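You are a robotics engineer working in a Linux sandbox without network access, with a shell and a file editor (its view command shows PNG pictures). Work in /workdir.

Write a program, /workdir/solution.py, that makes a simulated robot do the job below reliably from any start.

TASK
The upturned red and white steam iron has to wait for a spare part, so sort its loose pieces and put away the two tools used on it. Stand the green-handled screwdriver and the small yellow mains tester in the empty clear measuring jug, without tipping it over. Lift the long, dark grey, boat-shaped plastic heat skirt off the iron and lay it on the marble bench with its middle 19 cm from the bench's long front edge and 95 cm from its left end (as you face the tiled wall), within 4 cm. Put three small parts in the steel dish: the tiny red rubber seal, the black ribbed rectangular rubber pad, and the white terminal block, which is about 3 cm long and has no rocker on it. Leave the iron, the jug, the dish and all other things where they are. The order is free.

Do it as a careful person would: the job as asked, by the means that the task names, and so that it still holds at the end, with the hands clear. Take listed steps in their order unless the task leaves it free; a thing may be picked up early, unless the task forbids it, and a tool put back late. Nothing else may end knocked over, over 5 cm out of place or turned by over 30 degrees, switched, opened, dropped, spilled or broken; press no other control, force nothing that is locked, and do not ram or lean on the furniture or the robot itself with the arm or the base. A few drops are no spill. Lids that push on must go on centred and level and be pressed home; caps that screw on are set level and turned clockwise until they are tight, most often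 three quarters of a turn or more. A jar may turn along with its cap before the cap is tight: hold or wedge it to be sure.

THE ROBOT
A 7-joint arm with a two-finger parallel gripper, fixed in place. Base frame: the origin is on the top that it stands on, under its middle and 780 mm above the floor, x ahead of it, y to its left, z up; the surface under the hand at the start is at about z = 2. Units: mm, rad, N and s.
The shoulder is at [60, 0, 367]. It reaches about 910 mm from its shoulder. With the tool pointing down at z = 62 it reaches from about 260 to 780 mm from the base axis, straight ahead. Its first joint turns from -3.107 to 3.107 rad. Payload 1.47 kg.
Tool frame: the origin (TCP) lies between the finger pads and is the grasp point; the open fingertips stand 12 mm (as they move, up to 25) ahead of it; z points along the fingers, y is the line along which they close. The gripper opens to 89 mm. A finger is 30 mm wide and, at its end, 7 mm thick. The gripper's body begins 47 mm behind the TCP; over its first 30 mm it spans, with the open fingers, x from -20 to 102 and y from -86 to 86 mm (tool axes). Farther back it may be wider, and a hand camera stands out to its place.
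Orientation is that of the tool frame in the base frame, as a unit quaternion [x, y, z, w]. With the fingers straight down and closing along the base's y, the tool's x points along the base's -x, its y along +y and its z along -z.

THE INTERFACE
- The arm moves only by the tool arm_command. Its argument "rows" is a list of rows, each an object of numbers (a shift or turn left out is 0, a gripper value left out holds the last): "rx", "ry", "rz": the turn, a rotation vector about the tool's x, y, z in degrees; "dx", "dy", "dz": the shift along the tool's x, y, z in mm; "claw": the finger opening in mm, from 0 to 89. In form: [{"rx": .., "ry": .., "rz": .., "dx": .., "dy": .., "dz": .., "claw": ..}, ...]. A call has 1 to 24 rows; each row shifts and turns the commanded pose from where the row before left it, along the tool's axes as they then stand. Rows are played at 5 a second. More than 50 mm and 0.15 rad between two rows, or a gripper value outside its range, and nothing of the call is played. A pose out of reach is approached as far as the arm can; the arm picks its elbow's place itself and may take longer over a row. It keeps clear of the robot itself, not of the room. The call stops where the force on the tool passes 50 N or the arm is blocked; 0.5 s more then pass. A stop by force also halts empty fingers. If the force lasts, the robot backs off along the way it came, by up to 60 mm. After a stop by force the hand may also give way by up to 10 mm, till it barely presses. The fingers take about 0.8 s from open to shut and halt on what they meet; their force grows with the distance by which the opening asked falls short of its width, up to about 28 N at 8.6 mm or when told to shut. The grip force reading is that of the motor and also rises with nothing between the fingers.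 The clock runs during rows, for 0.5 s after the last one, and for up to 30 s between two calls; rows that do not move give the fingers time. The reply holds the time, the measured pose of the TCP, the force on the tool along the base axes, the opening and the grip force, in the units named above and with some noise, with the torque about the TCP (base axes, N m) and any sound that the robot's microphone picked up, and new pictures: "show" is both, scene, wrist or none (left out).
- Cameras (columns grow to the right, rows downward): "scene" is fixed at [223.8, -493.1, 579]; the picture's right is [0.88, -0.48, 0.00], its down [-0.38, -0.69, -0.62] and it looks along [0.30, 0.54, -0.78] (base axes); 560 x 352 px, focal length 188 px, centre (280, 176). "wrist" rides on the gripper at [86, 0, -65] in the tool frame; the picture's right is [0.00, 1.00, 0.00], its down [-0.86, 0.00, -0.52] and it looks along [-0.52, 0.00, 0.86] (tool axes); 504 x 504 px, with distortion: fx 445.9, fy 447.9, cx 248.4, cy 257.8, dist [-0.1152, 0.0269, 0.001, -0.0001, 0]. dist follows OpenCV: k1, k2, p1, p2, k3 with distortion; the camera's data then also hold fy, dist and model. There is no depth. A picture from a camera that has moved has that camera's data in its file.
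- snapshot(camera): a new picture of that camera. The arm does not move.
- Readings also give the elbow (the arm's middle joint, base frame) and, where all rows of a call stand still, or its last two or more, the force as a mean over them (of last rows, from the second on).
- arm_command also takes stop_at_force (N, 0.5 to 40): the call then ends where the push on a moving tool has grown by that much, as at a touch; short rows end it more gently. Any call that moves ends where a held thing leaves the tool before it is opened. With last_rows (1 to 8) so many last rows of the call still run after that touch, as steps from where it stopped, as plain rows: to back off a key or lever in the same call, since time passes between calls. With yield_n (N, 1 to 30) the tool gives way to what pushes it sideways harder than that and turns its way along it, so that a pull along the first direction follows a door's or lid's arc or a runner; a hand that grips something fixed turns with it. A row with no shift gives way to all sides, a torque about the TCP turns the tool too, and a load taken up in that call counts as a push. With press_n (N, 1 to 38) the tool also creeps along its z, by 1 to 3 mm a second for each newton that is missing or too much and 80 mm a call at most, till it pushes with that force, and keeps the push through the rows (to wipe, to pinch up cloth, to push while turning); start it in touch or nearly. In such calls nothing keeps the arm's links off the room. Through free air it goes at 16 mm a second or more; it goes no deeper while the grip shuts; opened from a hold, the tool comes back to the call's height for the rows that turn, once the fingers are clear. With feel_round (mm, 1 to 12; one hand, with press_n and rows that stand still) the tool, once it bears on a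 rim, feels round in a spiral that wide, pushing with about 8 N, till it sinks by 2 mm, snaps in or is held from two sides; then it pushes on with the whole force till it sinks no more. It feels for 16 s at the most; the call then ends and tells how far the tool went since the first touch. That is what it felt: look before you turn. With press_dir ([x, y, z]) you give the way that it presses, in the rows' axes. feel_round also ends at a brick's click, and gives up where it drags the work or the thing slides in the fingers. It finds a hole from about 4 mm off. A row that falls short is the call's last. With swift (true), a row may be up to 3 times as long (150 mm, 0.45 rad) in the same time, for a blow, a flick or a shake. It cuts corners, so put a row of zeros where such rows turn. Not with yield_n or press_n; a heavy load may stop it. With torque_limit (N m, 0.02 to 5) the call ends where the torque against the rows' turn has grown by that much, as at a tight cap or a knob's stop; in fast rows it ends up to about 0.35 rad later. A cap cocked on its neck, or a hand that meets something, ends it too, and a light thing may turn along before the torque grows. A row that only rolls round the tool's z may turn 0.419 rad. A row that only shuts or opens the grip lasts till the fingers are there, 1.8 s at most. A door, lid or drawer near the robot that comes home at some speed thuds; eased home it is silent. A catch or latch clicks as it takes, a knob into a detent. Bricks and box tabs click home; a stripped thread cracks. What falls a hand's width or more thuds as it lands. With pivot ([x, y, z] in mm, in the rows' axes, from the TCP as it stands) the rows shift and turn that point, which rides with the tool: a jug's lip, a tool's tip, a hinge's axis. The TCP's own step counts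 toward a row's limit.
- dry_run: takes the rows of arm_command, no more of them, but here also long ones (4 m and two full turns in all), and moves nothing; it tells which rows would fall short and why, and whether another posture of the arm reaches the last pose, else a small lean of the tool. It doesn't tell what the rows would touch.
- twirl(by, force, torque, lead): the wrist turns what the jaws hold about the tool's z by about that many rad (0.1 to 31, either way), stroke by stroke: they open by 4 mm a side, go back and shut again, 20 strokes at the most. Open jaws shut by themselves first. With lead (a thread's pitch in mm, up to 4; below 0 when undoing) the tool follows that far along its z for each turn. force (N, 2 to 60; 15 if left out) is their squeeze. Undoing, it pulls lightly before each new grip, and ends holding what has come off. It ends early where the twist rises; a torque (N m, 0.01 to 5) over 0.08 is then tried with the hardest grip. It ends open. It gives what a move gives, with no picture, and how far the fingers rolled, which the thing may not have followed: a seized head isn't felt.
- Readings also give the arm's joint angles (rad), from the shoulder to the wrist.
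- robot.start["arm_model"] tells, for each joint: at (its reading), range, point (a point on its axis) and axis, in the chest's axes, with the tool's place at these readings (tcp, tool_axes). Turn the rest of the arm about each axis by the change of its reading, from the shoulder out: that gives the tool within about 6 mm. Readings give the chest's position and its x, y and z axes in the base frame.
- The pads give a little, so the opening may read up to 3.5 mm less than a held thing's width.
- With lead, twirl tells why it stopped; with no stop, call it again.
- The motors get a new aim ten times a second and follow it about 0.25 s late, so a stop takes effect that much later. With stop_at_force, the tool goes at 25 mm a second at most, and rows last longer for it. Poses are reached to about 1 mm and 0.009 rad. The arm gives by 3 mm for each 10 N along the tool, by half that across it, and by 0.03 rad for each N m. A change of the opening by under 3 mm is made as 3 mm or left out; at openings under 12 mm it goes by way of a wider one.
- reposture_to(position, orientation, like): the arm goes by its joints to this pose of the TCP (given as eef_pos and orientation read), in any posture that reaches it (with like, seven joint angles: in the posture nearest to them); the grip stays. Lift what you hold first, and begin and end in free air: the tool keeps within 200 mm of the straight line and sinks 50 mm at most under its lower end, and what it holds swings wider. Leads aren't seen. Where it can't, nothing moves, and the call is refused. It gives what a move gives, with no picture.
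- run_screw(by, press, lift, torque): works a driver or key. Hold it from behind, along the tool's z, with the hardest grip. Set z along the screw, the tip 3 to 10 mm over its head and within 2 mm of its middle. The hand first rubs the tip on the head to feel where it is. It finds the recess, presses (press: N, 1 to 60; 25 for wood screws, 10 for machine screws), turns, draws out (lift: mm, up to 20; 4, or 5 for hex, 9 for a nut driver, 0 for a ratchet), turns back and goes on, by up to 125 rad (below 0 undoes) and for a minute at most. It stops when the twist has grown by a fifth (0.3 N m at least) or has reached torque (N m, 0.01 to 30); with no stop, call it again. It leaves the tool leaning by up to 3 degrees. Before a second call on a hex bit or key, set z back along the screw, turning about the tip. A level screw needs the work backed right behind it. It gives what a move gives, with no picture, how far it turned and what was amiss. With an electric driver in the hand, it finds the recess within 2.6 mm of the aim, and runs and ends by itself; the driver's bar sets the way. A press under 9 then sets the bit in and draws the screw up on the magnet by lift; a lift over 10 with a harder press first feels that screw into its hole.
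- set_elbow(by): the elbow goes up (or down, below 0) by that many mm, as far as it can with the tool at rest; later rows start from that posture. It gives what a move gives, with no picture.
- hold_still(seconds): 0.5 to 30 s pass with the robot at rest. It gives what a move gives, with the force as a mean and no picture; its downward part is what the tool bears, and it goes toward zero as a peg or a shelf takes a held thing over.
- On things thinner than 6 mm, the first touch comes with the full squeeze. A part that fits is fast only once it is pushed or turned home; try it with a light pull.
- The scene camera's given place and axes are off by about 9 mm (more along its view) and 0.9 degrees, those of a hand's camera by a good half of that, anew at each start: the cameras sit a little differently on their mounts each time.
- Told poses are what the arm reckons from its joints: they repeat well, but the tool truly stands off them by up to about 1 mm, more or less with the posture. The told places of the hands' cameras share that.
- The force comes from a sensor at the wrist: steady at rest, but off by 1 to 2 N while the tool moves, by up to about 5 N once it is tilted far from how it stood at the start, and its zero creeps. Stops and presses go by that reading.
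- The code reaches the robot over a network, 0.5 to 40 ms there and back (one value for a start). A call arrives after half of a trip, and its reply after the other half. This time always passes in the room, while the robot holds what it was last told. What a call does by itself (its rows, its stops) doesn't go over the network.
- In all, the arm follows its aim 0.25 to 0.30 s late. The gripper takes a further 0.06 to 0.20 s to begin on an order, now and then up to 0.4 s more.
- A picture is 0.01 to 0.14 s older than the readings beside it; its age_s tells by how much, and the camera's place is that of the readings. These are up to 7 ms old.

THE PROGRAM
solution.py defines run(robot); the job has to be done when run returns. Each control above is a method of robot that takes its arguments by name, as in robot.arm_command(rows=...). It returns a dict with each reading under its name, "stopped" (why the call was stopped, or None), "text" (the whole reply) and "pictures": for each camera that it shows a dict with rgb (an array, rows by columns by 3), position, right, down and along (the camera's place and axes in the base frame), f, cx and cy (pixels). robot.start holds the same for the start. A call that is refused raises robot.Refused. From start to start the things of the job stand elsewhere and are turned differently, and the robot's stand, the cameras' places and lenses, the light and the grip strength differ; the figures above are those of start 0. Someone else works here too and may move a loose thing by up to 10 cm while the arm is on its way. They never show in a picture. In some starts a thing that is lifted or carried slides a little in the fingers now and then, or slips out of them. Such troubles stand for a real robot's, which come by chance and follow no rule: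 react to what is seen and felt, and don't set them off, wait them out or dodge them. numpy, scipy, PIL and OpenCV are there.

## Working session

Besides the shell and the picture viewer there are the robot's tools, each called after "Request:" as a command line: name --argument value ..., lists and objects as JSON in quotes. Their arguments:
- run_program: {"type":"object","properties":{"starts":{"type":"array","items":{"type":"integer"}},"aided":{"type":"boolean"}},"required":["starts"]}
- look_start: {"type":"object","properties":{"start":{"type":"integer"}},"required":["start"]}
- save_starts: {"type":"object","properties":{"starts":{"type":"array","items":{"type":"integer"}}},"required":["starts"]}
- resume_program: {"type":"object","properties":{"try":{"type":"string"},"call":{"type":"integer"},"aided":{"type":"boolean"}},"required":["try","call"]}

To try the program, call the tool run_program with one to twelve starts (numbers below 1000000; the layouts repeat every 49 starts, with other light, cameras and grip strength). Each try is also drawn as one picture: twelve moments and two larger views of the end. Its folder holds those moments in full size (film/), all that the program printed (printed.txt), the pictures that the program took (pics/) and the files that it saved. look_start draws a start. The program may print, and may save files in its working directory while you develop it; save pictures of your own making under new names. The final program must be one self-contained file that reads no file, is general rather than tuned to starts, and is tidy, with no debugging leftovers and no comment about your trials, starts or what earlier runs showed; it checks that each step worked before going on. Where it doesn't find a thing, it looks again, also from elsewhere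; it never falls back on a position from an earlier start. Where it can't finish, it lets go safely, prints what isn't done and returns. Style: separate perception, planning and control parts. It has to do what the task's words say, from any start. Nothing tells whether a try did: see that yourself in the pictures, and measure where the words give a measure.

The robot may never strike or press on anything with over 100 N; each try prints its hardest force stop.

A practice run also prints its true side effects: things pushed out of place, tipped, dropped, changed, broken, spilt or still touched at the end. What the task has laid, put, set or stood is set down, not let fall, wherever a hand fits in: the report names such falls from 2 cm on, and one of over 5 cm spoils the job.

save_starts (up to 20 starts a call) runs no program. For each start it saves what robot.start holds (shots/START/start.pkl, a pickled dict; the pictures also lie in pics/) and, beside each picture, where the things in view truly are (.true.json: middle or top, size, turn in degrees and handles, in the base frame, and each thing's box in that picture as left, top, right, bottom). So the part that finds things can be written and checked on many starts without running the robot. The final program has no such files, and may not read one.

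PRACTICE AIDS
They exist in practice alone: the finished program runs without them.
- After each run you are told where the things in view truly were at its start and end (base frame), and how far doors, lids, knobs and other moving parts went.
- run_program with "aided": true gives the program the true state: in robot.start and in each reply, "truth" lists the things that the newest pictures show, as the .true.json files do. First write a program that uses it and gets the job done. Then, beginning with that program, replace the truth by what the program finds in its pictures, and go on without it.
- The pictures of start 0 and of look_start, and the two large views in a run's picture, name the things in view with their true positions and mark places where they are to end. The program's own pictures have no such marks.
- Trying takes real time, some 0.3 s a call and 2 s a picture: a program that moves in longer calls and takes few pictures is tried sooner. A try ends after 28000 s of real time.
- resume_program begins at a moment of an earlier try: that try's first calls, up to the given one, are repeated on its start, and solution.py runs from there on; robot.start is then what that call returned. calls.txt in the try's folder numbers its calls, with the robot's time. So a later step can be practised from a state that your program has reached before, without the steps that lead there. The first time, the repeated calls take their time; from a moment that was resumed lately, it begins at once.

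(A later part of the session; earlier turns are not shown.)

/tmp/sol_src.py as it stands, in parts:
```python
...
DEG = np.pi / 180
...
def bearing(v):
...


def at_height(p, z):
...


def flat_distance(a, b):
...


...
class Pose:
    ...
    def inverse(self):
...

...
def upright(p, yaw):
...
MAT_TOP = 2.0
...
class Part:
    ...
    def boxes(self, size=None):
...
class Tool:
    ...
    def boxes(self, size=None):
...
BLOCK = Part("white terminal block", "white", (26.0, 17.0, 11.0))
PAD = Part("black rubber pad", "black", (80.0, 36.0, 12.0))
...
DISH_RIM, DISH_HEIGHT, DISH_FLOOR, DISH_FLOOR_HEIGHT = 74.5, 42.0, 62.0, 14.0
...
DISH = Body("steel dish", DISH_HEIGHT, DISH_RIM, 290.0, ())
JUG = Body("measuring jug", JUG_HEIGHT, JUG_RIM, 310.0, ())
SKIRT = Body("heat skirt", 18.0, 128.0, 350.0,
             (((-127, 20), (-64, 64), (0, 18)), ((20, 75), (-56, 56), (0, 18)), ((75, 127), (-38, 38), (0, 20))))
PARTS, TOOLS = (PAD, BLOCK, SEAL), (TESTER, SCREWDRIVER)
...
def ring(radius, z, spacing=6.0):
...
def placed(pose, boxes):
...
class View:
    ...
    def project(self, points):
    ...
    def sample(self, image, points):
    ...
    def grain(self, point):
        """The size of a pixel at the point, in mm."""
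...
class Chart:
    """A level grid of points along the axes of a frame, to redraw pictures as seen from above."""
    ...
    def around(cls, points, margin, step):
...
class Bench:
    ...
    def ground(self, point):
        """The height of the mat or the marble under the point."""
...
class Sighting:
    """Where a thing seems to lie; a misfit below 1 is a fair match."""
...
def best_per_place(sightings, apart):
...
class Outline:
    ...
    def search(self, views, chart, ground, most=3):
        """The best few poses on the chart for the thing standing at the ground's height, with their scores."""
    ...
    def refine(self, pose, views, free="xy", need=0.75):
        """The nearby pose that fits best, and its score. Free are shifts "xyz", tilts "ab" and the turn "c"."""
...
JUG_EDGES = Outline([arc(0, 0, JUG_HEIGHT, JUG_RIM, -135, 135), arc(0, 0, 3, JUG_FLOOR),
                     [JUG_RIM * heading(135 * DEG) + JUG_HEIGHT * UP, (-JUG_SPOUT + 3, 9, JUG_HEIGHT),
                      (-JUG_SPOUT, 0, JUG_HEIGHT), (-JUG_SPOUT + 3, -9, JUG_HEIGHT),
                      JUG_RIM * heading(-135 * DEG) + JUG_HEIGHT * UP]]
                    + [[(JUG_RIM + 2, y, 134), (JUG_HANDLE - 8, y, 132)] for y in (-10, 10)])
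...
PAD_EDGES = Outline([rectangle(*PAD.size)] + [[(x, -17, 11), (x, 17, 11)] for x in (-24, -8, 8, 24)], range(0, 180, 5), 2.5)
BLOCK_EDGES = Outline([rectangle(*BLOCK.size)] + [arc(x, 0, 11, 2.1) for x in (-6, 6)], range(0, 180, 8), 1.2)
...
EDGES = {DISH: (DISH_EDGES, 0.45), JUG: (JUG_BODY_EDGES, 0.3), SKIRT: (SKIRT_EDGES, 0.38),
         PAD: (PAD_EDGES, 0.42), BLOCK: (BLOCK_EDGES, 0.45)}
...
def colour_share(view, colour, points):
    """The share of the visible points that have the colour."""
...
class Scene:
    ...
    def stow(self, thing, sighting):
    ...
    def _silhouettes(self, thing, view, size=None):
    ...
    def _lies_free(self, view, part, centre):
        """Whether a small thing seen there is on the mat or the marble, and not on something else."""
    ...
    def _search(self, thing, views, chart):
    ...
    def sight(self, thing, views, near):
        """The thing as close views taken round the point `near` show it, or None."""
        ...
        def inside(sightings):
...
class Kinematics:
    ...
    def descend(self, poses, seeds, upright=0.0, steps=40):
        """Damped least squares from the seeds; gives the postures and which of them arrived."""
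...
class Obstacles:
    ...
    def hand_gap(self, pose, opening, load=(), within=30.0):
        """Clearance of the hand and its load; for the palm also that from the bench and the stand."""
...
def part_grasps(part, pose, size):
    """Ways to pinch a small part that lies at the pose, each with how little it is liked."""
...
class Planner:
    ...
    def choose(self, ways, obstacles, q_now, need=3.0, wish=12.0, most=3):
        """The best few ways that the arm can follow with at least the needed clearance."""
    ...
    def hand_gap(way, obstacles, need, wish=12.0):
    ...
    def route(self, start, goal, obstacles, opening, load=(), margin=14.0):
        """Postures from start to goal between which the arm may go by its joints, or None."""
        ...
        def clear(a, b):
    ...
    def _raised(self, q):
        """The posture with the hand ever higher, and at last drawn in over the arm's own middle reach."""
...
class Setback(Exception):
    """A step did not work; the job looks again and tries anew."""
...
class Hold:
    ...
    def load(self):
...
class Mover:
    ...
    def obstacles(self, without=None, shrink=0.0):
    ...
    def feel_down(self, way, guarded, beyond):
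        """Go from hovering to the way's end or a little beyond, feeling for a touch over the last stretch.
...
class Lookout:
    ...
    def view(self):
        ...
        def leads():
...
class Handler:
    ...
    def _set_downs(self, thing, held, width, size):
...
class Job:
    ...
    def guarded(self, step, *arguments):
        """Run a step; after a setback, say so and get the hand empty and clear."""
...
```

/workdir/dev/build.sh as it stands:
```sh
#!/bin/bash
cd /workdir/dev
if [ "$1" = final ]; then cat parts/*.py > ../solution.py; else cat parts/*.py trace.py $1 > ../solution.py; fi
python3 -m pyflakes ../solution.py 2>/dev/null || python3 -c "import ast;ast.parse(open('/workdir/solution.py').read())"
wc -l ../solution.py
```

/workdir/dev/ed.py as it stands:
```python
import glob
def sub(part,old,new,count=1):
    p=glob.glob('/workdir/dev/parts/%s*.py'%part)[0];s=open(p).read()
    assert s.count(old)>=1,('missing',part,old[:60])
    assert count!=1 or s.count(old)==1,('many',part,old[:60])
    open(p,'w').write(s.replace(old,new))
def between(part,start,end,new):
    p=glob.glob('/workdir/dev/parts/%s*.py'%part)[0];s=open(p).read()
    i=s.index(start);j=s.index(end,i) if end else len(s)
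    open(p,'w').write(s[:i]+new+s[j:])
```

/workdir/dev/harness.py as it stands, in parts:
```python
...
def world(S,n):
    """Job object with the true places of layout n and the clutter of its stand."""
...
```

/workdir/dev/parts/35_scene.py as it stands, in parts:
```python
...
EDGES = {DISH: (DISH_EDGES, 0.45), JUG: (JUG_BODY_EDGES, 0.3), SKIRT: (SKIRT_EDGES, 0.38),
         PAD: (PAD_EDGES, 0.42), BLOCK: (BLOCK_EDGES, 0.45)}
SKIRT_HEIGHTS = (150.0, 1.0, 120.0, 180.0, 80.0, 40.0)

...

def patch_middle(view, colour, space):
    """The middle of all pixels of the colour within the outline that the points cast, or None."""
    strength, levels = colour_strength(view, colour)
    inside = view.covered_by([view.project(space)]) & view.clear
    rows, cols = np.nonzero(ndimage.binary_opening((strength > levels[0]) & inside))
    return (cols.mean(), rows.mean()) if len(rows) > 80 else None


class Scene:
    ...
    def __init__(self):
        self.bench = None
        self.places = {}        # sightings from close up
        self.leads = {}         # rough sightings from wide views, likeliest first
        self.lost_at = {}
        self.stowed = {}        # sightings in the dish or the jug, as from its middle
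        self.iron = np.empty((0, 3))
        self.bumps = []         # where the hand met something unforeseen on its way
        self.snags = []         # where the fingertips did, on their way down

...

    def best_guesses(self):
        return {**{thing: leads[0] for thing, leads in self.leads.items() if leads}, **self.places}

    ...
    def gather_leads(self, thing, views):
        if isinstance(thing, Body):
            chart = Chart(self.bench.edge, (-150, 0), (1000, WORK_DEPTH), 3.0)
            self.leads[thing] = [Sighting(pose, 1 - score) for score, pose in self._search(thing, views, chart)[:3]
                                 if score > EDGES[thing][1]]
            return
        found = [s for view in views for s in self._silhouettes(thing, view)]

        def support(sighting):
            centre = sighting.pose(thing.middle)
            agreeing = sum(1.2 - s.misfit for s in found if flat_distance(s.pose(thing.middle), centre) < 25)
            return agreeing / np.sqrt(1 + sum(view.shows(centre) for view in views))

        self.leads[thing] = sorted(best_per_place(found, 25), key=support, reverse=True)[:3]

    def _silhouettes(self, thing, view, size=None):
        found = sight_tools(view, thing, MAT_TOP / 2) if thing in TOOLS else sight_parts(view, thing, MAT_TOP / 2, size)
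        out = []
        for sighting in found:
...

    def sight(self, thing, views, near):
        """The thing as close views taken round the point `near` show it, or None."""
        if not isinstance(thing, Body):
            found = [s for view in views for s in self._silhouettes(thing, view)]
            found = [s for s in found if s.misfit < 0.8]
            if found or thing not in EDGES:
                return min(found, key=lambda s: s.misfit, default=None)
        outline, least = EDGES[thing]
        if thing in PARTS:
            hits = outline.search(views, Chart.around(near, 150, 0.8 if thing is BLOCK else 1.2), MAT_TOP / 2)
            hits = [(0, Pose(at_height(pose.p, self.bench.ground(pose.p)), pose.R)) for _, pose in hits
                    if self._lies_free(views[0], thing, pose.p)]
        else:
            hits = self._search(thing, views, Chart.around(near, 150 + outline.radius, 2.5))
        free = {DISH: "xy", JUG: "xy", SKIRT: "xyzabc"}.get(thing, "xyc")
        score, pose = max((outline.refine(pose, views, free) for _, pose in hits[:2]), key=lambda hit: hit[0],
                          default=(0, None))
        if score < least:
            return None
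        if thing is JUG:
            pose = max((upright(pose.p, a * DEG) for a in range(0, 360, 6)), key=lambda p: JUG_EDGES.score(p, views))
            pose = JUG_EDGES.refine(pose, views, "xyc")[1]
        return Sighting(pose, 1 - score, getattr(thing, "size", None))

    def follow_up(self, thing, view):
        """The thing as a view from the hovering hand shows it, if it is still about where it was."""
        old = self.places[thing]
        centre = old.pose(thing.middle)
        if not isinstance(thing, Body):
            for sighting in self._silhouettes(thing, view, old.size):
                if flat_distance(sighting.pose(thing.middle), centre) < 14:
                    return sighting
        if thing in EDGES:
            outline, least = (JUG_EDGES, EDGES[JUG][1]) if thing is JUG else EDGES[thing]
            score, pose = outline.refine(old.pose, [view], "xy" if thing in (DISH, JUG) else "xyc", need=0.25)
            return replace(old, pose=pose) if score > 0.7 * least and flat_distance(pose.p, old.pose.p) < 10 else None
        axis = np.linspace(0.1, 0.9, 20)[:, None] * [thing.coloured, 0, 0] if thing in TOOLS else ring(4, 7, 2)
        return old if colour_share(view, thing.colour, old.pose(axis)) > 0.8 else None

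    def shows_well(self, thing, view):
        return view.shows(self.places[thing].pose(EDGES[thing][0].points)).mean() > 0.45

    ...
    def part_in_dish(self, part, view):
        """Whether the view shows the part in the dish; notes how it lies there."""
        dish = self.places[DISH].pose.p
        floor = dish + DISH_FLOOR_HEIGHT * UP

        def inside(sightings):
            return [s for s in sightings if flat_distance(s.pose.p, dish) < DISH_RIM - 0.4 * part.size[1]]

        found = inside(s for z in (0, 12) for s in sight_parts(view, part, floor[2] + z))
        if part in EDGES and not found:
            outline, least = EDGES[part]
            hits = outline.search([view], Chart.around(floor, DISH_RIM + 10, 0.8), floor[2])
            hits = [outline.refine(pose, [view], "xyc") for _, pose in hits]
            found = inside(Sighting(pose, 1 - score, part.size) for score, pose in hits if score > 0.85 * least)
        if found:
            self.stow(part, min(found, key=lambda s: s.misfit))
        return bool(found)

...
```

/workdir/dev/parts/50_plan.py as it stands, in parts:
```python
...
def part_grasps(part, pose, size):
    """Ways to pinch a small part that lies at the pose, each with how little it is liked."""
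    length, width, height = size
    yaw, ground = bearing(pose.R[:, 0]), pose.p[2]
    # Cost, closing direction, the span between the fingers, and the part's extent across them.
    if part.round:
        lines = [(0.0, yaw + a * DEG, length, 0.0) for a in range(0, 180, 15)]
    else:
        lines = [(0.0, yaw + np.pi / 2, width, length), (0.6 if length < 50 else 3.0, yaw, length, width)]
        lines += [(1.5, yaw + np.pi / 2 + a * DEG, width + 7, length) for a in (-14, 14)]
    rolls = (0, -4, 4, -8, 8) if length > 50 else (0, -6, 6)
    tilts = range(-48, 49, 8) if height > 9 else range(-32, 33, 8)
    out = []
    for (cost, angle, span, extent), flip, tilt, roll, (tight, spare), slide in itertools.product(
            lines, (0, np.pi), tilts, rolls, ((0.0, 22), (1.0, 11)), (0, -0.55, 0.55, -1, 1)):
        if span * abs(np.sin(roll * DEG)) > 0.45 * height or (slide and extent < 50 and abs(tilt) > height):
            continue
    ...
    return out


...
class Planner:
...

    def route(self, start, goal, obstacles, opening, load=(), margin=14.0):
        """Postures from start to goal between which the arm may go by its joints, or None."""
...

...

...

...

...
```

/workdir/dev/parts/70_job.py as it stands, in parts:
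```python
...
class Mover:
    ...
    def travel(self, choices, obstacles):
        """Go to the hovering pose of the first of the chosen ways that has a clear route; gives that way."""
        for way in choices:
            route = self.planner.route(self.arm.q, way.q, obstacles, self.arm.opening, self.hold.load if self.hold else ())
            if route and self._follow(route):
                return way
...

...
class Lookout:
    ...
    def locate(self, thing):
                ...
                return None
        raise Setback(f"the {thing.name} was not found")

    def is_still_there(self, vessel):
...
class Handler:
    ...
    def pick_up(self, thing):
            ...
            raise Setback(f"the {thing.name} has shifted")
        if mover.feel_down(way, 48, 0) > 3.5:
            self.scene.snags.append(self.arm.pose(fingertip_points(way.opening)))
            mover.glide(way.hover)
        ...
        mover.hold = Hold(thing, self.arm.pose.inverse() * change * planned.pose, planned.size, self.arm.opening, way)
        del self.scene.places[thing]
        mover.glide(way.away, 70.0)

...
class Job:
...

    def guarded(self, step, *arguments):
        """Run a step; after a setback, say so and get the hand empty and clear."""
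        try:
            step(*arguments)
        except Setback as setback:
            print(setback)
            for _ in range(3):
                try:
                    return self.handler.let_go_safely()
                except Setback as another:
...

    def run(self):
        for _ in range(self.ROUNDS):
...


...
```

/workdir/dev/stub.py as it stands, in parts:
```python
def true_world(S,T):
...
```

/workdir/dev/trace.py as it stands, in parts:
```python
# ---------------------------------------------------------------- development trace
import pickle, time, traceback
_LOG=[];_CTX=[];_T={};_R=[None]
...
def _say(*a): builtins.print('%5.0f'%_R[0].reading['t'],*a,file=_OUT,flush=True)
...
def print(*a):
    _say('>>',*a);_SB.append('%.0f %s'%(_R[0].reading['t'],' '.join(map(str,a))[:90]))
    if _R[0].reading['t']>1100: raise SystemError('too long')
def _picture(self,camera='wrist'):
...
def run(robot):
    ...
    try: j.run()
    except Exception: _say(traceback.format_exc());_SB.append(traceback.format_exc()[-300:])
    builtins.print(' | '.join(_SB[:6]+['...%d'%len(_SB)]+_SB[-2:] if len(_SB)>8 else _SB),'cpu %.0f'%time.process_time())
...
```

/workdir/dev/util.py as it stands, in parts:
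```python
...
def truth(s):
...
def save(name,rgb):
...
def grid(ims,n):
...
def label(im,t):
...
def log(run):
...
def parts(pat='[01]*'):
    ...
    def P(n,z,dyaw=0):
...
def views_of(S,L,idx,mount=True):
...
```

```bash
cd /workdir/dev; python3 - <<'EOF'
from ed import *
sub('35_','''def patch_middle(''','''def shows_marks(view, part, pose):
    """Whether the top of a part at the pose is evenly of its colour, but for its darker grooves or screws."""
    places, half_width = MARKS[part]
    window = np.linspace(-0.35, 0.35, 11) * (places[1] - places[0])
    points = pose([[[(x + dx, y, part.size[2]) for y in np.linspace(-half_width, half_width, 9)] for dx in window]
                   for x in places])
    light = view.sample(view.light, points.reshape(-1, 3)).reshape(points.shape[:3]).mean(2)
    plain, marks = np.median(light[::2], 1), light[1::2].min(1)
    return bool(colour_share(view, part.colour, points[::2].reshape(-1, 3)) > 0.9 and plain.min() > 0.55 * plain.max()
                and (marks < 0.92 * np.minimum(plain[1:], plain[:-1])).all())


def patch_middle(''')
sub('35_','''SKIRT_HEIGHTS =''','''# Places along a part that are in turn plain and marked, and how far the marks reach to each side.
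MARKS = {PAD: (range(-32, 33, 8), 10), BLOCK: ((-10.5, -6, 0, 6, 10.5), 0.8)}
SKIRT_HEIGHTS =''')
sub('35_',"        self.stowed = {} ","        self.misses = []        # (thing, place) where the fingers got no hold of it\n        self.stowed = {} ")
sub('35_','''    def best_guesses(self):''','''    def _is_doubtful(self, thing, sighting):
        return sum(other is thing and flat_distance(place, sighting.pose.p) < 6 for other, place in self.misses) >= 3

    def best_guesses(self):''')
sub('35_','''        self.leads[thing] = sorted(best_per_place(found, 25), key=support, reverse=True)[:3]
''','''        self.leads[thing] = sorted(best_per_place(found, 25), key=support, reverse=True)[:3]
        if thing is PAD and not found:      # against the dark mat it casts no silhouette
            hits = PAD_EDGES.search(views, Chart(self.bench.edge, (-150, -20), (1000, 620), 1.6), MAT_TOP / 2)
            self.leads[PAD] = [Sighting(pose, 1 - score) for score, pose in hits if score > 0.33]
''')
between('35_','    def sight(self, thing, views, near):','    def shows_well','''    def sight(self, thing, views, near):
        """The thing as close views taken round the point `near` show it, or None."""
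        if isinstance(thing, Body):
            return self._sight_body(thing, views, near)
        found = [s for view in views for s in self._silhouettes(thing, view) if s.misfit < 0.8]
        if thing in MARKS and not found:
            found = [replace(s, pose=Pose(at_height(s.pose.p, self.bench.ground(s.pose.p)), s.pose.R))
                     for s in self._by_marks(thing, views, Chart.around(near, 150, thing.size[1] / 25), MAT_TOP / 2)
                     if self._lies_free(views[0], thing, s.pose.p)]
        return min((s for s in found if not self._is_doubtful(thing, s)), key=lambda s: s.misfit, default=None)

    def _sight_body(self, body, views, near):
        outline, least = EDGES[body]
        hits = self._search(body, views, Chart.around(near, 150 + outline.radius, 2.5))
        score, pose = max((outline.refine(pose, views, "xyzabc" if body is SKIRT else "xy") for _, pose in hits[:2]),
                          key=lambda hit: hit[0], default=(0, None))
        if score < least:
            return None
        if body is JUG:
            pose = max((upright(pose.p, a * DEG) for a in range(0, 360, 6)), key=lambda p: JUG_EDGES.score(p, views))
            pose = JUG_EDGES.refine(pose, views, "xyc")[1]
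        return Sighting(pose, 1 - score)

    @staticmethod
    def _by_marks(part, views, chart, ground):
        """Sightings of the pad or the block by its edges and marks, for where its colour does not stand out."""
        outline, least = EDGES[part]
        hits = [outline.refine(pose, views, "xyc") for _, pose in outline.search(views, chart, ground)]
        return [Sighting(pose, 1 - score, part.size) for score, pose in hits
                if score > least and any(shows_marks(view, part, pose) for view in views)]

    def follow_up(self, thing, view):
        """The thing as a view from the hovering hand shows it, if it is still about where it was."""
        old = self.places[thing]
        centre = old.pose(thing.middle)
        if not isinstance(thing, Body):
            for sighting in self._silhouettes(thing, view, old.size):
                if flat_distance(sighting.pose(thing.middle), centre) < 14:
                    return sighting
        if thing in EDGES:
            outline, least = (JUG_EDGES, EDGES[JUG][1]) if thing is JUG else EDGES[thing]
            score, pose = outline.refine(old.pose, [view], "xy" if thing in (DISH, JUG) else "xyc", need=0.25)
            least *= 1.0 if thing in PARTS else 0.7
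            if score > least and flat_distance(pose.p, old.pose.p) < 10:
                return replace(old, pose=pose)
        if isinstance(thing, Body) or thing is PAD:
            return None
        top = (np.linspace(0.1, 0.9, 20)[:, None] * [thing.coloured, 0, 0] if thing in TOOLS
               else ring(0.3 * old.size[1], old.size[2], 2))
        return old if colour_share(view, thing.colour, old.pose(top)) > 0.8 else None

''')
between('35_','        if part in EDGES and not found:','        if found:\n            self.stow(part','''        if part in MARKS and not found:
            found = inside(self._by_marks(part, [view], Chart.around(floor, DISH_RIM + 10, 0.8), floor[2]))
''')
sub('35_',"PAD: (PAD_EDGES, 0.42), BLOCK: (BLOCK_EDGES, 0.45)}","PAD: (PAD_EDGES, 0.38), BLOCK: (BLOCK_EDGES, 0.4)}")
sub('70_','''        if mover.feel_down(way, 48, 0) > 3.5:
''','''        self.scene.misses.append((thing, planned.pose.p))
        if mover.feel_down(way, 48, 0) > 3.5:
''')
sub('70_','''        del self.scene.places[thing]
''','''        self.scene.misses.pop()
        del self.scene.places[thing]
''')
sub('70_','''        raise Setback(f"the {thing.name} was not found")
''','''        self.scene.misses.clear()
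        raise Setback(f"the {thing.name} was not found")
''')
between('70_','    def guarded(self, step','    def run(self):','''    def guarded(self, step, *arguments):
        """Run a step; whatever goes wrong in it, say so and get the hand empty and clear."""
        for action in [lambda: step(*arguments)] + [self.handler.let_go_safely] * 3:
            try:
                return action()
            except Exception as trouble:
                print(trouble if isinstance(trouble, Setback) else repr(trouble))

''')
s=open('trace.py').read()
s=s.replace("    _say('>>',*a);","    if sys.exc_info()[0] and not issubclass(sys.exc_info()[0],Setback): _say(traceback.format_exc())\n    _say('>>',*a);").replace("import pickle, time, traceback","import pickle, time, traceback, sys").replace("raise SystemError('too long')","raise KeyboardInterrupt('too long')").replace("except Exception: _say(traceback.format_exc());_SB","except BaseException: _say(traceback.format_exc());_SB")
open('trace.py','w').write(s)
EOF
export OMP_NUM_THREADS=1 OPENBLAS_NUM_THREADS=1; python3 fake.py v 9 | cut -c1-200 | head -8; python3 -c "
from harness import *
T=truth(9);print({k:(T[k]['centre'],T[k]['yaw']) for k in T if 'dish' in k or 'pad' in k or 'jug' in k})"
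```

```text
None p[ 541. -440.   25.] z[ -8.  12. -99.] x[ 55. -82. -14.] c5.8 q[-43.  62.  -0.  57.   2.  69.  12.]
black rubber pad p[403. -50.  42.] z[-14.   3. -99.] x[ 96. -24. -14.] c1.8 q[ -8.  13.  -0. 147.   2.  27.   4.]
None p[600. -93.  28.] z[  9.   5. -99.] x[ 50. -87.  -0.] c11.3 q[-10.  31.  -1. 116.   9.  29.  41.]
white terminal block p[384. -94.  43.] z[ -0.  10. -99.] x[100.  -0.  -0.] c4.4 q[-12.  10.  -4. 154.  20.  19. -35.]
None p[ 480. -109.   27.] z[   0.    0. -100.] x[-71.  71.   0.] c5.0 q[ -14.   18.   -0.  137.    0.   25. -150.]
red rubber seal p[399. -90.  42.] z[  -0.    0. -100.] x[  0. 100.   0.] c7.8 q[ -15.   11.   -0.  153.    0.   15. -105.]
None p[ 501. -171.   30.] z[-45. -45. -77.] x[-54. -54.  64.] c3.9 q[ -5.  46.   3.  94. -32.  73. 150.]
yellow mains tester p[ 587. -311.  128.] z[ 51.  30. -80.] x[-70. -40. -59.] c1.7 q[-36.  22.  -5. 102.  47.  54.  82.]
{'measuring jug': ([579.0, -331.0, 75.0], -45.0), 'steel parts dish': ([382.0, -56.0, 23.0], -45.0), 'black ribbed rubber pad': ([528.0, -420.0, 6.0], 138.0)}
```

```bash
cd /workdir/dev; cat > t19.py <<'EOF'
from harness import *
import sys
S=parts('[0-7]*')
for n in map(int,sys.argv[1:]):
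  j,k=world(S,n);sc=j.scene;P=j.mover.planner;K=j.mover.kinematics
  for th in (S.PAD,S.BLOCK,S.SEAL):
    if th not in sc.places: continue
    pl=sc.places[th];ob=j.mover.obstacles(th);out=[]
    for w in P.choose(S.part_grasps(th,pl.pose,pl.size),ob,j.mover.arm.q,2.5,most=10):
        held=w.pose.inverse()*pl.pose;load=S.placed(held,th.boxes());q=K.descend([w.away],w.q)[0][0]
        sd=P.choose(j.handler._set_downs(th,held,w.width,pl.size),ob,q,most=4)
        r=[P.route(q,s.q,ob,w.width,load) for s in sd[:2]]
        out.append('%.1f:%s'%(w.cost,''.join(str(len(x)) if x else '-' for x in r)))
        if sd and not any(r) and '-v' in sys.orig_argv[1:2]: pass
        if sd and not any(r):
            out[-1]+='(%.0f>%s; %.0f)'%(ob.hand_gap(w.away,w.width,load),[int(ob.hand_gap(K.pose(x),w.width,load)) for x in P._raised(q)],ob.hand_gap(sd[0].hover,w.width,load))
    print(n,th.colour,*out)
EOF
export OMP_NUM_THREADS=1 OPENBLAS_NUM_THREADS=1; python3 t19.py 9 28 &  python3 t19.py 38 8 > /tmp/b.txt; wait; cat /tmp/b.txt
```

```text
9 black 4.0:44 4.1:--(10>[15, 17, 30, 30, 30]; 29) 4.1:44 4.6:33 4.6:44 4.7:44 4.7:44 4.8:44 4.8:--(10>[15, 17, 30, 30, 30]; 29) 4.9:44
9 white
9 red 0.6:22 0.6:22 0.7:22 0.7:22 0.7:22 0.7:22 0.7:22 0.7:22 0.7:22 0.8:22
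28 black 4.0:44 4.4:33 4.5:34 4.7:44 4.7:44 4.8:44 5.0:44 5.1:33 5.1:33 5.2:33
28 white 1.0:32 1.2:23 1.3:33 1.3:22 1.4:34 1.5:33 1.5:32 1.6:33 1.7:33 1.7:33
28 red 2.1:22 2.6:22 2.9:33 3.1:22 3.2:33 3.4:23 3.6:33 3.6:22 3.7:22 3.9:33
38 black 0.6:44 0.7:44 0.8:44 0.9:44 1.1:44 1.2:44 1.5:44 1.5:44 1.5:44 1.6:44
38 white
38 red 0.6:44 0.6:44 0.7:32 0.8:22 0.9:33 0.9:43 1.0:33 1.0:33 1.1:33 1.1:33
8 black 0.6:33 0.7:33 0.8:33 0.8:33 0.8:33 0.9:22 1.0:33 1.1:33 1.1:33 1.1:33
8 white 2.0:33 2.1:22 2.1:22 2.2:22 2.2:22 2.2:22 2.2:22 2.4:22 2.4:33 2.4:23
8 red 1.7:33 1.7:22 1.8:22 1.8:33 1.8:43 1.9:22 2.0:33 2.0:33 2.0:22 2.1:22
```

```bash
cd /workdir/dev; python3 - <<'EOF'
from ed import *
sub('70_','''        for way in choices:
            route = self.planner.route(self.arm.q, way.q, obstacles, self.arm.opening, self.hold.load if self.hold else ())
''','''        load = self.hold.load if self.hold else ()
        for margin, way in itertools.product((14.0, 5.0), choices):
            route = self.planner.route(self.arm.q, way.q, obstacles, self.arm.opening, load, margin)
''')
sub('50_','load=(), margin=14.0):','load, margin):')
EOF
sed -i 's/P.route(q,s.q,ob,w.width,load)/P.route(q,s.q,ob,w.width,load,5.)/' t19.py
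sed -i "s/LOGS={.*/LOGS={'A':'017_start35','B':'013_start1','C':'017_start2','D':'017_start16'}/" harness.py
cat > t20.py <<'EOF'
from harness import *
import sys
S=parts('[0-7]*')
ims=[]
for n in range(49):
  j,k=world(S,n);sc=j.scene;P=j.mover.planner;K=j.mover.kinematics
  for th in (S.BLOCK,S.SEAL):
    if th not in sc.places: continue
    pl=sc.places[th];ob=j.mover.obstacles(th)
    d,i=ob.tree.query(pl.pose.p+[0,0,10])
    if d>27: continue
    ways=sorted(S.part_grasps(th,pl.pose,pl.size),key=lambda w:w.cost);best=(-9,0)
    for w in ways:
        g=P.hand_gap(w,ob,best[0],6)
        if g>best[0]+.3: best=(g,w.cost)
        if g>=4: break
    b=sc.bench.corner.inverse()
    if best[0]<4 or best[1]>2.5: print(n,k,th.colour,b(pl.pose.p),'yaw %.0f'%(S.bearing(b.R@pl.pose.R[:,0])/S.DEG),'near',b(ob.points[i]),'gap %.1f cost %.1f'%best)
EOF
export OMP_NUM_THREADS=1 OPENBLAS_NUM_THREADS=1; python3 t19.py 9 | head -1 & python3 t20.py; wait
```

```text
9 black 4.0:44 4.1:44 4.1:44 4.6:44 4.6:44 4.7:44 4.7:44 4.8:44 4.8:44 4.9:44
9 B white [1076.  487.    2.] yaw 165 near [1080.  508.   12.] gap -2.2 cost 4.0
12 A white [945. 458.   2.] yaw -169 near [946. 484.  12.] gap 1.2 cost 3.1
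14 A red [1117.  484.    2.] yaw 27 near [1114.  508.   12.] gap 3.3 cost 4.0
15 A red [1099.  493.    2.] yaw -36 near [1106.  508.   12.] gap 5.2 cost 4.0
17 B white [1087.  487.    2.] yaw 51 near [1076.  504.   12.] gap 0.1 cost 3.2
26 C red [1023.  456.    2.] yaw -95 near [1028.  472.   12.] gap 2.0 cost 4.0
27 B red [938. 473.   2.] yaw 51 near [924. 484.  12.] gap 4.5 cost 4.0
32 B red [960. 470.   2.] yaw 152 near [976. 464.  12.] gap -3.0 cost 0.0
37 A white [1116.  487.    2.] yaw -66 near [1106.  508.   12.] gap 0.3 cost 2.5
38 B white [937. 403.   2.] yaw 88 near [916. 404.  12.] gap 0.4 cost 3.0
```

```bash
cd /workdir/dev; python3 - <<'EOF'
from ed import *
sub('50_',"((0.0, 22), (1.0, 11)), (0, -0.55","((0.0, 22), (1.0, 12), (2.5, 7)), (0, -0.55")
EOF
./build.sh; cd ..; python3 -c "import solution"
```

```text
2165 ../solution.py
```

Request:
run_program --starts '[32,9,35,1]' --aided true

```text
start 32: the program ran to its end; ended at 911 s after 629 calls; force stops 0; side effects: none; picture: runs/018_start32/film.png
truly, at the start (base frame, mm): green screwdriver middle [363.0, 90.0, 17.0], turned 45.0 degrees; measuring jug middle [579.0, -331.0, 75.0], turned -45.0 degrees; yellow mains tester middle [463.0, -209.0, 9.0], turned -45.0 degrees; iron heat skirt middle [648.0, 175.0, 161.0], turned 102.0 degrees; bench front strip top [323.0, -313.0, 0.0], turned -45.0 degrees; red steam seal middle [500.0, -9.0, 6.0], turned 107.0 degrees; steel parts dish middle [382.0, -56.0, 23.0], turned -45.0 degrees; black ribbed rubber pad middle [186.0, -264.0, 6.0], turned 172.0 degrees; terminal block middle [569.0, -152.0, 8.0], turned -61.0 degrees; bit case lid middle [480.0, 197.0, 39.0], turned to -0.0 degrees (shut 0.0, open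 165.0); skirt's neutral contact middle [647.0, 83.0, 153.0], slid to -0.0 (shut 0.0, open 2.0); screwdriver bit case middle [472.0, 201.0, 30.0], turned -18.0 degrees; small screw middle [494.0, 135.0, 29.0], turned 165.0 degrees; large fibre router back antenna middle [596.0, 356.0, 90.0], turned to 17.7 degrees (shut 18.0, open 95.0); black cord clamp middle [542.0, 165.0, 29.0], turned -4.0 degrees; skirt's live contact middle [686.0, 92.0, 153.0], slid to -0.0 (shut 0.0, open 2.0)
truly, at the end (base frame, mm): green screwdriver middle [581.0, -326.0, 105.0], turned -123.0 degrees; measuring jug middle [579.0, -331.0, 75.0], turned -45.0 degrees; yellow mains tester middle [597.0, -305.0, 70.0], turned -59.0 degrees; iron heat skirt middle [294.0, -200.0, 13.0], turned 128.0 degrees; bench front strip top [323.0, -313.0, 0.0], turned -45.0 degrees; steel parts dish middle [382.0, -56.0, 23.0], turned -45.0 degrees; black ribbed rubber pad middle [405.0, -56.0, 22.0], turned -90.0 degrees; terminal block middle [360.0, -39.0, 21.0], turned 0.0 degrees; skirt's live contact middle [365.0, -258.0, 5.0], slid to -0.0 (shut 0.0, open 2.0); black rag middle [778.0, -246.0, 19.0], its own corners [[652.0, -140.0, 5.0], [821.0, -416.0, 5.0], [905.0, -331.0, 5.0], [750.0, -72.0, 29.0]], 56% lying open; iron soleplate middle [601.0, -15.0, 35.0], turned -168.0 degrees
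truly, parts that move: bit case lid turns from 0 (shut) to 165 (open) degrees: -0 at the start, -0 to -0 on the way, -0 at the end; skirt's neutral contact slides from 0 (shut) to 2 (open) mm: -0 at the start, -0 to -0 on the way, -0 at the end; large fibre router back antenna turns from 18 (shut) to 95 (open) degrees: 17.7 at the start, 17.7 to 17.7 on the way, 17.7 at the end; skirt's live contact slides from 0 (shut) to 2 (open) mm: -0 at the start, -0 to -0 on the way, -0 at the end; round modem antenna turns from 85 (shut) to 95 (open) degrees: 85.1 at the start, 85.1 to 85.1 on the way, 85.1 at the end; steel terminal screw turns from 0 (shut) to 1080 (open) degrees: 0 at the start, 0 to 0 on the way, 0 at the end; top right small parts cabinet drawer slides from 0 (shut) to 125 (open) mm: 0 at the start, 0 to 0 on the way, 0 at the end; large fibre router power button slides from 0 (shut) to 2 (open) mm: -0 at the start, -0 to -0 on the way, -0 at the end
159 the fingers met something over the red rubber seal | 193 the fingers met something over the red rubber seal | 228 the fingers met something over the red rubber seal | 324 the red rubber seal was not found | 558 the fingers met something over the red rubber seal | 584 the fingers met something over the red rubber seal | ...13 | 898 the red rubber seal was not found | 911 Not done: the red rubber seal is not seen in its place. cpu 223

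start 9: the program ran to its end; ended at 600 s after 413 calls; force stops 0; side effects: none; picture: runs/018_start9/film.png
truly, at the start (base frame, mm): green screwdriver middle [363.0, 90.0, 17.0], turned 45.0 degrees; measuring jug middle [579.0, -331.0, 75.0], turned -45.0 degrees; yellow mains tester middle [463.0, -209.0, 9.0], turned -45.0 degrees; iron heat skirt middle [648.0, 175.0, 161.0], turned 102.0 degrees; bench front strip top [323.0, -313.0, 0.0], turned -45.0 degrees; red steam seal middle [480.0, -109.0, 6.0], turned 75.0 degrees; steel parts dish middle [382.0, -56.0, 23.0], turned -45.0 degrees; black ribbed rubber pad middle [528.0, -420.0, 6.0], turned 138.0 degrees; terminal block middle [594.0, -79.0, 8.0], turned 120.0 degrees; skirt's neutral contact middle [647.0, 83.0, 153.0], slid to -0.0 (shut 0.0, open 2.0); skirt's live contact middle [686.0, 92.0, 153.0], slid to -0.0 (shut 0.0, open 2.0)
truly, at the end (base frame, mm): green screwdriver middle [581.0, -326.0, 105.0], turned -123.0 degrees; measuring jug middle [579.0, -331.0, 75.0], turned -45.0 degrees; yellow mains tester middle [595.0, -304.0, 70.0], turned -60.0 degrees; iron heat skirt middle [294.0, -204.0, 13.0], turned 129.0 degrees; bench front strip top [323.0, -313.0, 0.0], turned -45.0 degrees; steel parts dish middle [382.0, -56.0, 23.0], turned -45.0 degrees; black ribbed rubber pad middle [375.0, -42.0, 22.0], turned 167.0 degrees; terminal block middle [594.0, -79.0, 8.0], turned 120.0 degrees; skirt's live contact middle [365.0, -262.0, 5.0], slid to -0.0 (shut 0.0, open 2.0); black rag middle [778.0, -246.0, 19.0], its own corners [[652.0, -140.0, 5.0], [821.0, -416.0, 5.0], [905.0, -331.0, 5.0], [750.0, -72.0, 29.0]], 56% lying open; iron soleplate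 middle [604.0, -15.0, 35.0], turned -166.0 degrees; small screw middle [780.0, -106.0, 29.0], turned -95.0 degrees
truly, parts that move: skirt's neutral contact slides from 0 (shut) to 2 (open) mm: -0 at the start, -0 to -0 on the way, -0 at the end; skirt's live contact slides from 0 (shut) to 2 (open) mm: -0 at the start, -0 to -0 on the way, -0 at the end; brass terminal screw turns from 0 (shut) to 1080 (open) degrees: 360 at the start, 360 to 360 on the way, 360 at the end; bit case lid turns from 0 (shut) to 165 (open) degrees: -0 at the start, -0 to -0 on the way, -0 at the end; large fibre router back antenna turns from 18 (shut) to 95 (open) degrees: 17.7 at the start, 17.7 to 17.7 on the way, 17.7 at the end; round modem antenna turns from 85 (shut) to 95 (open) degrees: 85.1 at the start, 85.1 to 85.1 on the way, 85.1 at the end; steel terminal screw turns from 0 (shut) to 1080 (open) degrees: 0 at the start, 0 to 0 on the way, 0 at the end; top right small parts cabinet drawer slides from 0 (shut) to 125 (open) mm: 0 at the start, 0 to 0 on the way, 0 at the end
118 the fingers met something over the white terminal block | 140 the fingers met something over the white terminal block | 159 the fingers met something over the white terminal block | 263 the white terminal block was not found | 524 the fingers met something over the white terminal block | 544 the fingers met something over the white terminal block | ...9 | 567 the fingers met something over the white terminal block | 600 All is put away. cpu 134

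start 35: the program ran to its end; ended at 336 s after 228 calls; force stops 0; side effects: none; picture: runs/018_start35/film.png
truly, at the start (base frame, mm): green screwdriver middle [443.0, 70.0, 17.0], turned 90.0 degrees; measuring jug middle [893.0, -75.0, 75.0], turned 0.0 degrees; yellow mains tester middle [725.0, -71.0, 9.0], turned 0.0 degrees; iron heat skirt middle [584.0, 332.0, 161.0], turned 147.0 degrees; bench front strip top [700.0, -243.0, 0.0], turned 0.0 degrees; red steam seal middle [771.0, 34.0, 6.0], turned -50.0 degrees; steel parts dish middle [560.0, -20.0, 23.0], turned 0.0 degrees; black ribbed rubber pad middle [560.0, -134.0, 7.0], turned -166.0 degrees; terminal block middle [762.0, 74.0, 8.0], turned 61.0 degrees
truly, at the end (base frame, mm): green screwdriver middle [888.0, -62.0, 106.0], turned -7.0 degrees; measuring jug middle [893.0, -75.0, 75.0], turned 0.0 degrees; yellow mains tester middle [907.0, -86.0, 69.0], turned -120.0 degrees; iron heat skirt middle [603.0, -183.0, 13.0], turned 173.0 degrees; bench front strip top [700.0, -243.0, 0.0], turned 0.0 degrees; steel parts dish middle [560.0, -20.0, 23.0], turned 0.0 degrees; black ribbed rubber pad middle [572.0, -36.0, 22.0], turned -150.0 degrees; skirt's live contact middle [694.0, -174.0, 5.0], slid to -0.0 (shut 0.0, open 2.0); black rag middle [975.0, 126.0, 19.0], its own corners [[810.0, 112.0, 5.0], [1125.0, 36.0, 5.0], [1124.0, 156.0, 5.0], [832.0, 229.0, 29.0]], 56% lying open; iron soleplate middle [685.0, 163.0, 35.0], turned -123.0 degrees
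truly, parts that move: skirt's neutral contact slides from 0 (shut) to 2 (open) mm: -0 at the start, -0 to -0 on the way, -0 at the end; skirt's live contact slides from 0 (shut) to 2 (open) mm: -0 at the start, -0 to -0 on the way, -0 at the end; round modem antenna turns from 85 (shut) to 95 (open) degrees: 85.1 at the start, 85.1 to 85.1 on the way, 85.1 at the end; large fibre router back antenna turns from 18 (shut) to 95 (open) degrees: 17.7 at the start, 17.7 to 17.7 on the way, 17.7 at the end; bit case lid turns from 0 (shut) to 165 (open) degrees: -0 at the start, -0 to -0 on the way, -0 at the end; steel terminal screw turns from 0 (shut) to 1080 (open) degrees: 0 at the start, 0 to 0 on the way, 0 at the end; pliers handle turns from 0 (shut) to 32 (open) degrees: 0 at the start, 0 to 0 on the way, 0 at the end; fan motor shaft turns from 0 (shut) to 360 (open) degrees: -0 at the start, -0 to -0 on the way, -0 at the end
336 All is put away. cpu 57

start 1: the program ran to its end; ended at 412 s after 265 calls; force stops 0; side effects: none; picture: runs/018_start1/film.png
truly, at the start (base frame, mm): green screwdriver middle [363.0, 90.0, 17.0], turned 45.0 degrees; measuring jug middle [579.0, -331.0, 75.0], turned -45.0 degrees; yellow mains tester middle [463.0, -209.0, 9.0], turned -45.0 degrees; iron heat skirt middle [648.0, 175.0, 161.0], turned 102.0 degrees; bench front strip top [323.0, -313.0, 0.0], turned -45.0 degrees; red steam seal middle [542.0, -73.0, 6.0], turned -99.0 degrees; steel parts dish middle [375.0, -80.0, 23.0], turned 136.0 degrees; black ribbed rubber pad middle [358.0, -336.0, 6.0], turned 137.0 degrees; terminal block middle [604.0, -123.0, 8.0], turned 133.0 degrees; bit case lid middle [480.0, 197.0, 39.0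], turned to -0.0 degrees (shut 0.0, open 165.0); skirt's neutral contact middle [647.0, 83.0, 153.0], slid to -0.0 (shut 0.0, open 2.0); screwdriver bit case middle [472.0, 201.0, 30.0], turned -18.0 degrees; small screw middle [494.0, 135.0, 29.0], turned 165.0 degrees; skirt's live contact middle [686.0, 92.0, 153.0], slid to -0.0 (shut 0.0, open 2.0); large fibre router back antenna middle [596.0, 356.0, 90.0], turned to 17.7 degrees (shut 18.0, open 95.0); black cord clamp middle [542.0, 165.0, 29.0], turned -4.0 degrees
truly, at the end (base frame, mm): green screwdriver middle [581.0, -325.0, 105.0], turned -122.0 degrees; measuring jug middle [579.0, -331.0, 75.0], turned -45.0 degrees; yellow mains tester middle [572.0, -323.0, 51.0], turned 170.0 degrees; iron heat skirt middle [290.0, -205.0, 13.0], turned 128.0 degrees; bench front strip top [323.0, -313.0, 0.0], turned -45.0 degrees; steel parts dish middle [375.0, -80.0, 23.0], turned 136.0 degrees; black ribbed rubber pad middle [399.0, -77.0, 22.0], turned 90.0 degrees; terminal block middle [355.0, -62.0, 22.0], turned 180.0 degrees; skirt's neutral contact middle [330.0, -288.0, 5.0], slid to -0.0 (shut 0.0, open 2.0); black rag middle [778.0, -246.0, 19.0], its own corners [[652.0, -140.0, 5.0], [821.0, -416.0, 5.0], [905.0, -331.0, 5.0], [750.0, -72.0, 29.0]], 56% lying open; iron soleplate middle [599.0, -15.0, 35.0], turned -168.0 degrees; small screw middle [780.0, -106.0, 29.0], turned -95.0 degrees
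truly, parts that move: bit case lid turns from 0 (shut) to 165 (open) degrees: -0 at the start, -0 to -0 on the way, -0 at the end; skirt's neutral contact slides from 0 (shut) to 2 (open) mm: -0 at the start, -0 to -0 on the way, -0 at the end; skirt's live contact slides from 0 (shut) to 2 (open) mm: -0 at the start, -0 to -0 on the way, -0 at the end; large fibre router back antenna turns from 18 (shut) to 95 (open) degrees: 17.7 at the start, 17.7 to 17.7 on the way, 17.7 at the end; round modem antenna turns from 85 (shut) to 95 (open) degrees: 85.1 at the start, 85.1 to 85.1 on the way, 85.1 at the end; steel terminal screw turns from 0 (shut) to 1080 (open) degrees: 0 at the start, 0 to 0 on the way, 0 at the end; top right small parts cabinet drawer slides from 0 (shut) to 125 (open) mm: 0 at the start, 0 to 0 on the way, 0 at the end; large fibre router power button slides from 0 (shut) to 2 (open) mm: -0 at the start, -0 to -0 on the way, -0 at the end
146 the fingers did not close on the red rubber seal | 412 All is put away. cpu 82
```

```bash
cd /workdir; grep -n -E "down|follow|sight (red|white)|in dish.*white" runs/018_start9/trace.txt | sed -n '4,14p' | cut -c1-150; grep -E "in dish.*white" runs/018_start9/trace.txt | tail -3; echo; grep -B2 "met something" runs/018_start32/trace.txt | grep -E "down|follow" | head -12 | cut -c1-150; grep -B3 "did not close" runs/018_start1/trace.txt | cut -c1-150
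```

```text
18:   87   down p(402 -48 43) z(-13 3 -99) x(96 -24 -13) c1.8 q(-8 13 -0 148 2 27 4) short -0.9 
21:  100 sight white #17 x1: (594 -78 2) 119° m0.33 ERR (0 1) 
23:  113   follow #18: (594 -79 2) 119° m0.49 ERR (-0 0) 
24:  117   down p(580 -86 28) z(12 7 -99) x(-87 -48 -14) c10.7 q(-10 27 -1 123 13 24 128) short 24.9 
26:  123 sight white #19 x1: (594 -78 2) 120° m0.33 ERR (0 1) 
28:  134   follow #20: (594 -78 2) 119° m0.26 ERR (-0 1) 
29:  138   down p(583 -86 28) z(-5 9 -99) x(-87 -48 0) c15.9 q(-11 34 -1 109 7 42 133) short 23.8 
31:  143 sight white #21 x1: (594 -79 2) 120° m0.44 ERR (0 0) 
33:  154   follow #22: (594 -78 2) -62° m0.54 ERR (-0 1) 
34:  158   down p(595 -81 28) z(-7 12 -99) x(46 -87 -14) c5.5 q(-10 36 -1 104 9 46 42) short 24.7 
36:  164 sight white #23 x1: None 
  588   in dish #93 white: (-34 29 14) m0.98 
  590   in dish #94 white: False 
  592   in dish #95 white: (-37 26 26) m0.90 

  154   follow #22: (500 -10 2) -121° m0.67 ERR (0 -1) 
  158   down p(491 -14 27) z(0 0 -100) x(-94 -34 0) c5.5 q(17 19 -17 137 13 26 149) short 37.7 
  188   follow #24: (501 -11 2) -41° m0.73 ERR (1 -2) 
  192   down p(493 -18 28) z(9 -6 -99) x(-56 -83 -0) c12.5 q(-5 16 3 142 -13 18 134) short 26.4 
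  224   follow #26: (502 -10 2) -120° m0.64 ERR (2 -1) 
  228   down p(501 -16 27) z(0 0 -100) x(-17 -98 0) c12.7 q(-2 19 -0 135 0 26 98) short 38.2 
  554   follow #82: (501 -10 2) 10° m0.69 ERR (1 -1) 
  558   down p(495 -19 27) z(0 0 -100) x(-57 -82 0) c13.3 q(-3 18 1 136 -1 26 123) short 37.6 
  578   follow #84: (501 -10 2) 41° m0.50 ERR (1 -1) 
  582   down p(501 -10 27) z(0 0 -100) x(83 -56 0) c9.6 q(-1 19 -0 135 0 26 33) short 27.6 
  606   follow #86: (502 -8 2) 170° m0.62 ERR (2 1) 
  610   down p(492 -10 27) z(0 0 -100) x(98 19 0) c17.8 q(-2 18 -0 137 0 25 -13) short 27.5 
  129   grasps 3 
  138   follow #22: (544 -72 2) 2° m0.47 ERR (2 1) 
  142   down p(543 -77 27) z(0 0 -100) x(23 97 0) c3.2 q(-9 25 -0 124 0 30 -86) short 0.0 
  146 >> the fingers did not close on the red rubber seal
```

```bash
cd /workdir/dev; rm -f ../view/*; cat > t21.py <<'EOF'
from harness import *
import sys
S=parts('[0-7]*')
ims=[]
for run,idx,n,key in (('018_start9',(17,18,20,22),9,'block'),('018_start32',(21,22,24,26),32,'seal')):
    L=pickle.load(open('/workdir/runs/'+run+'/log.pkl','rb'));p=true_world(S,{**truth(1),**truth(n)})[key].p
    for i,v in zip(idx,views_of(S,L,idx)):
        u=v.project(p);k=v.grain(p)
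        c=cv2.getRectSubPix(v.rgb,(int(110/k),int(110/k)),tuple(u));c=cv2.resize(c,(300,300),interpolation=cv2.INTER_CUBIC)
        ims.append(label((255*(c/255.)**.55).astype(np.uint8),i))
L=pickle.load(open('/workdir/runs/018_start9/log.pkl','rb'))
for i in (93,95):
    v=views_of(S,L,[i])[0];p=np.array([382,-56,14.]);u=v.project(p);k=v.grain(p)
    ims.append(label(cv2.resize(cv2.getRectSubPix(v.rgb,(int(170/k),int(170/k)),tuple(u)),(300,300)),i))
save('a.png',grid(ims,4))
EOF
python3 t21.py
```

```text
(no output)
```

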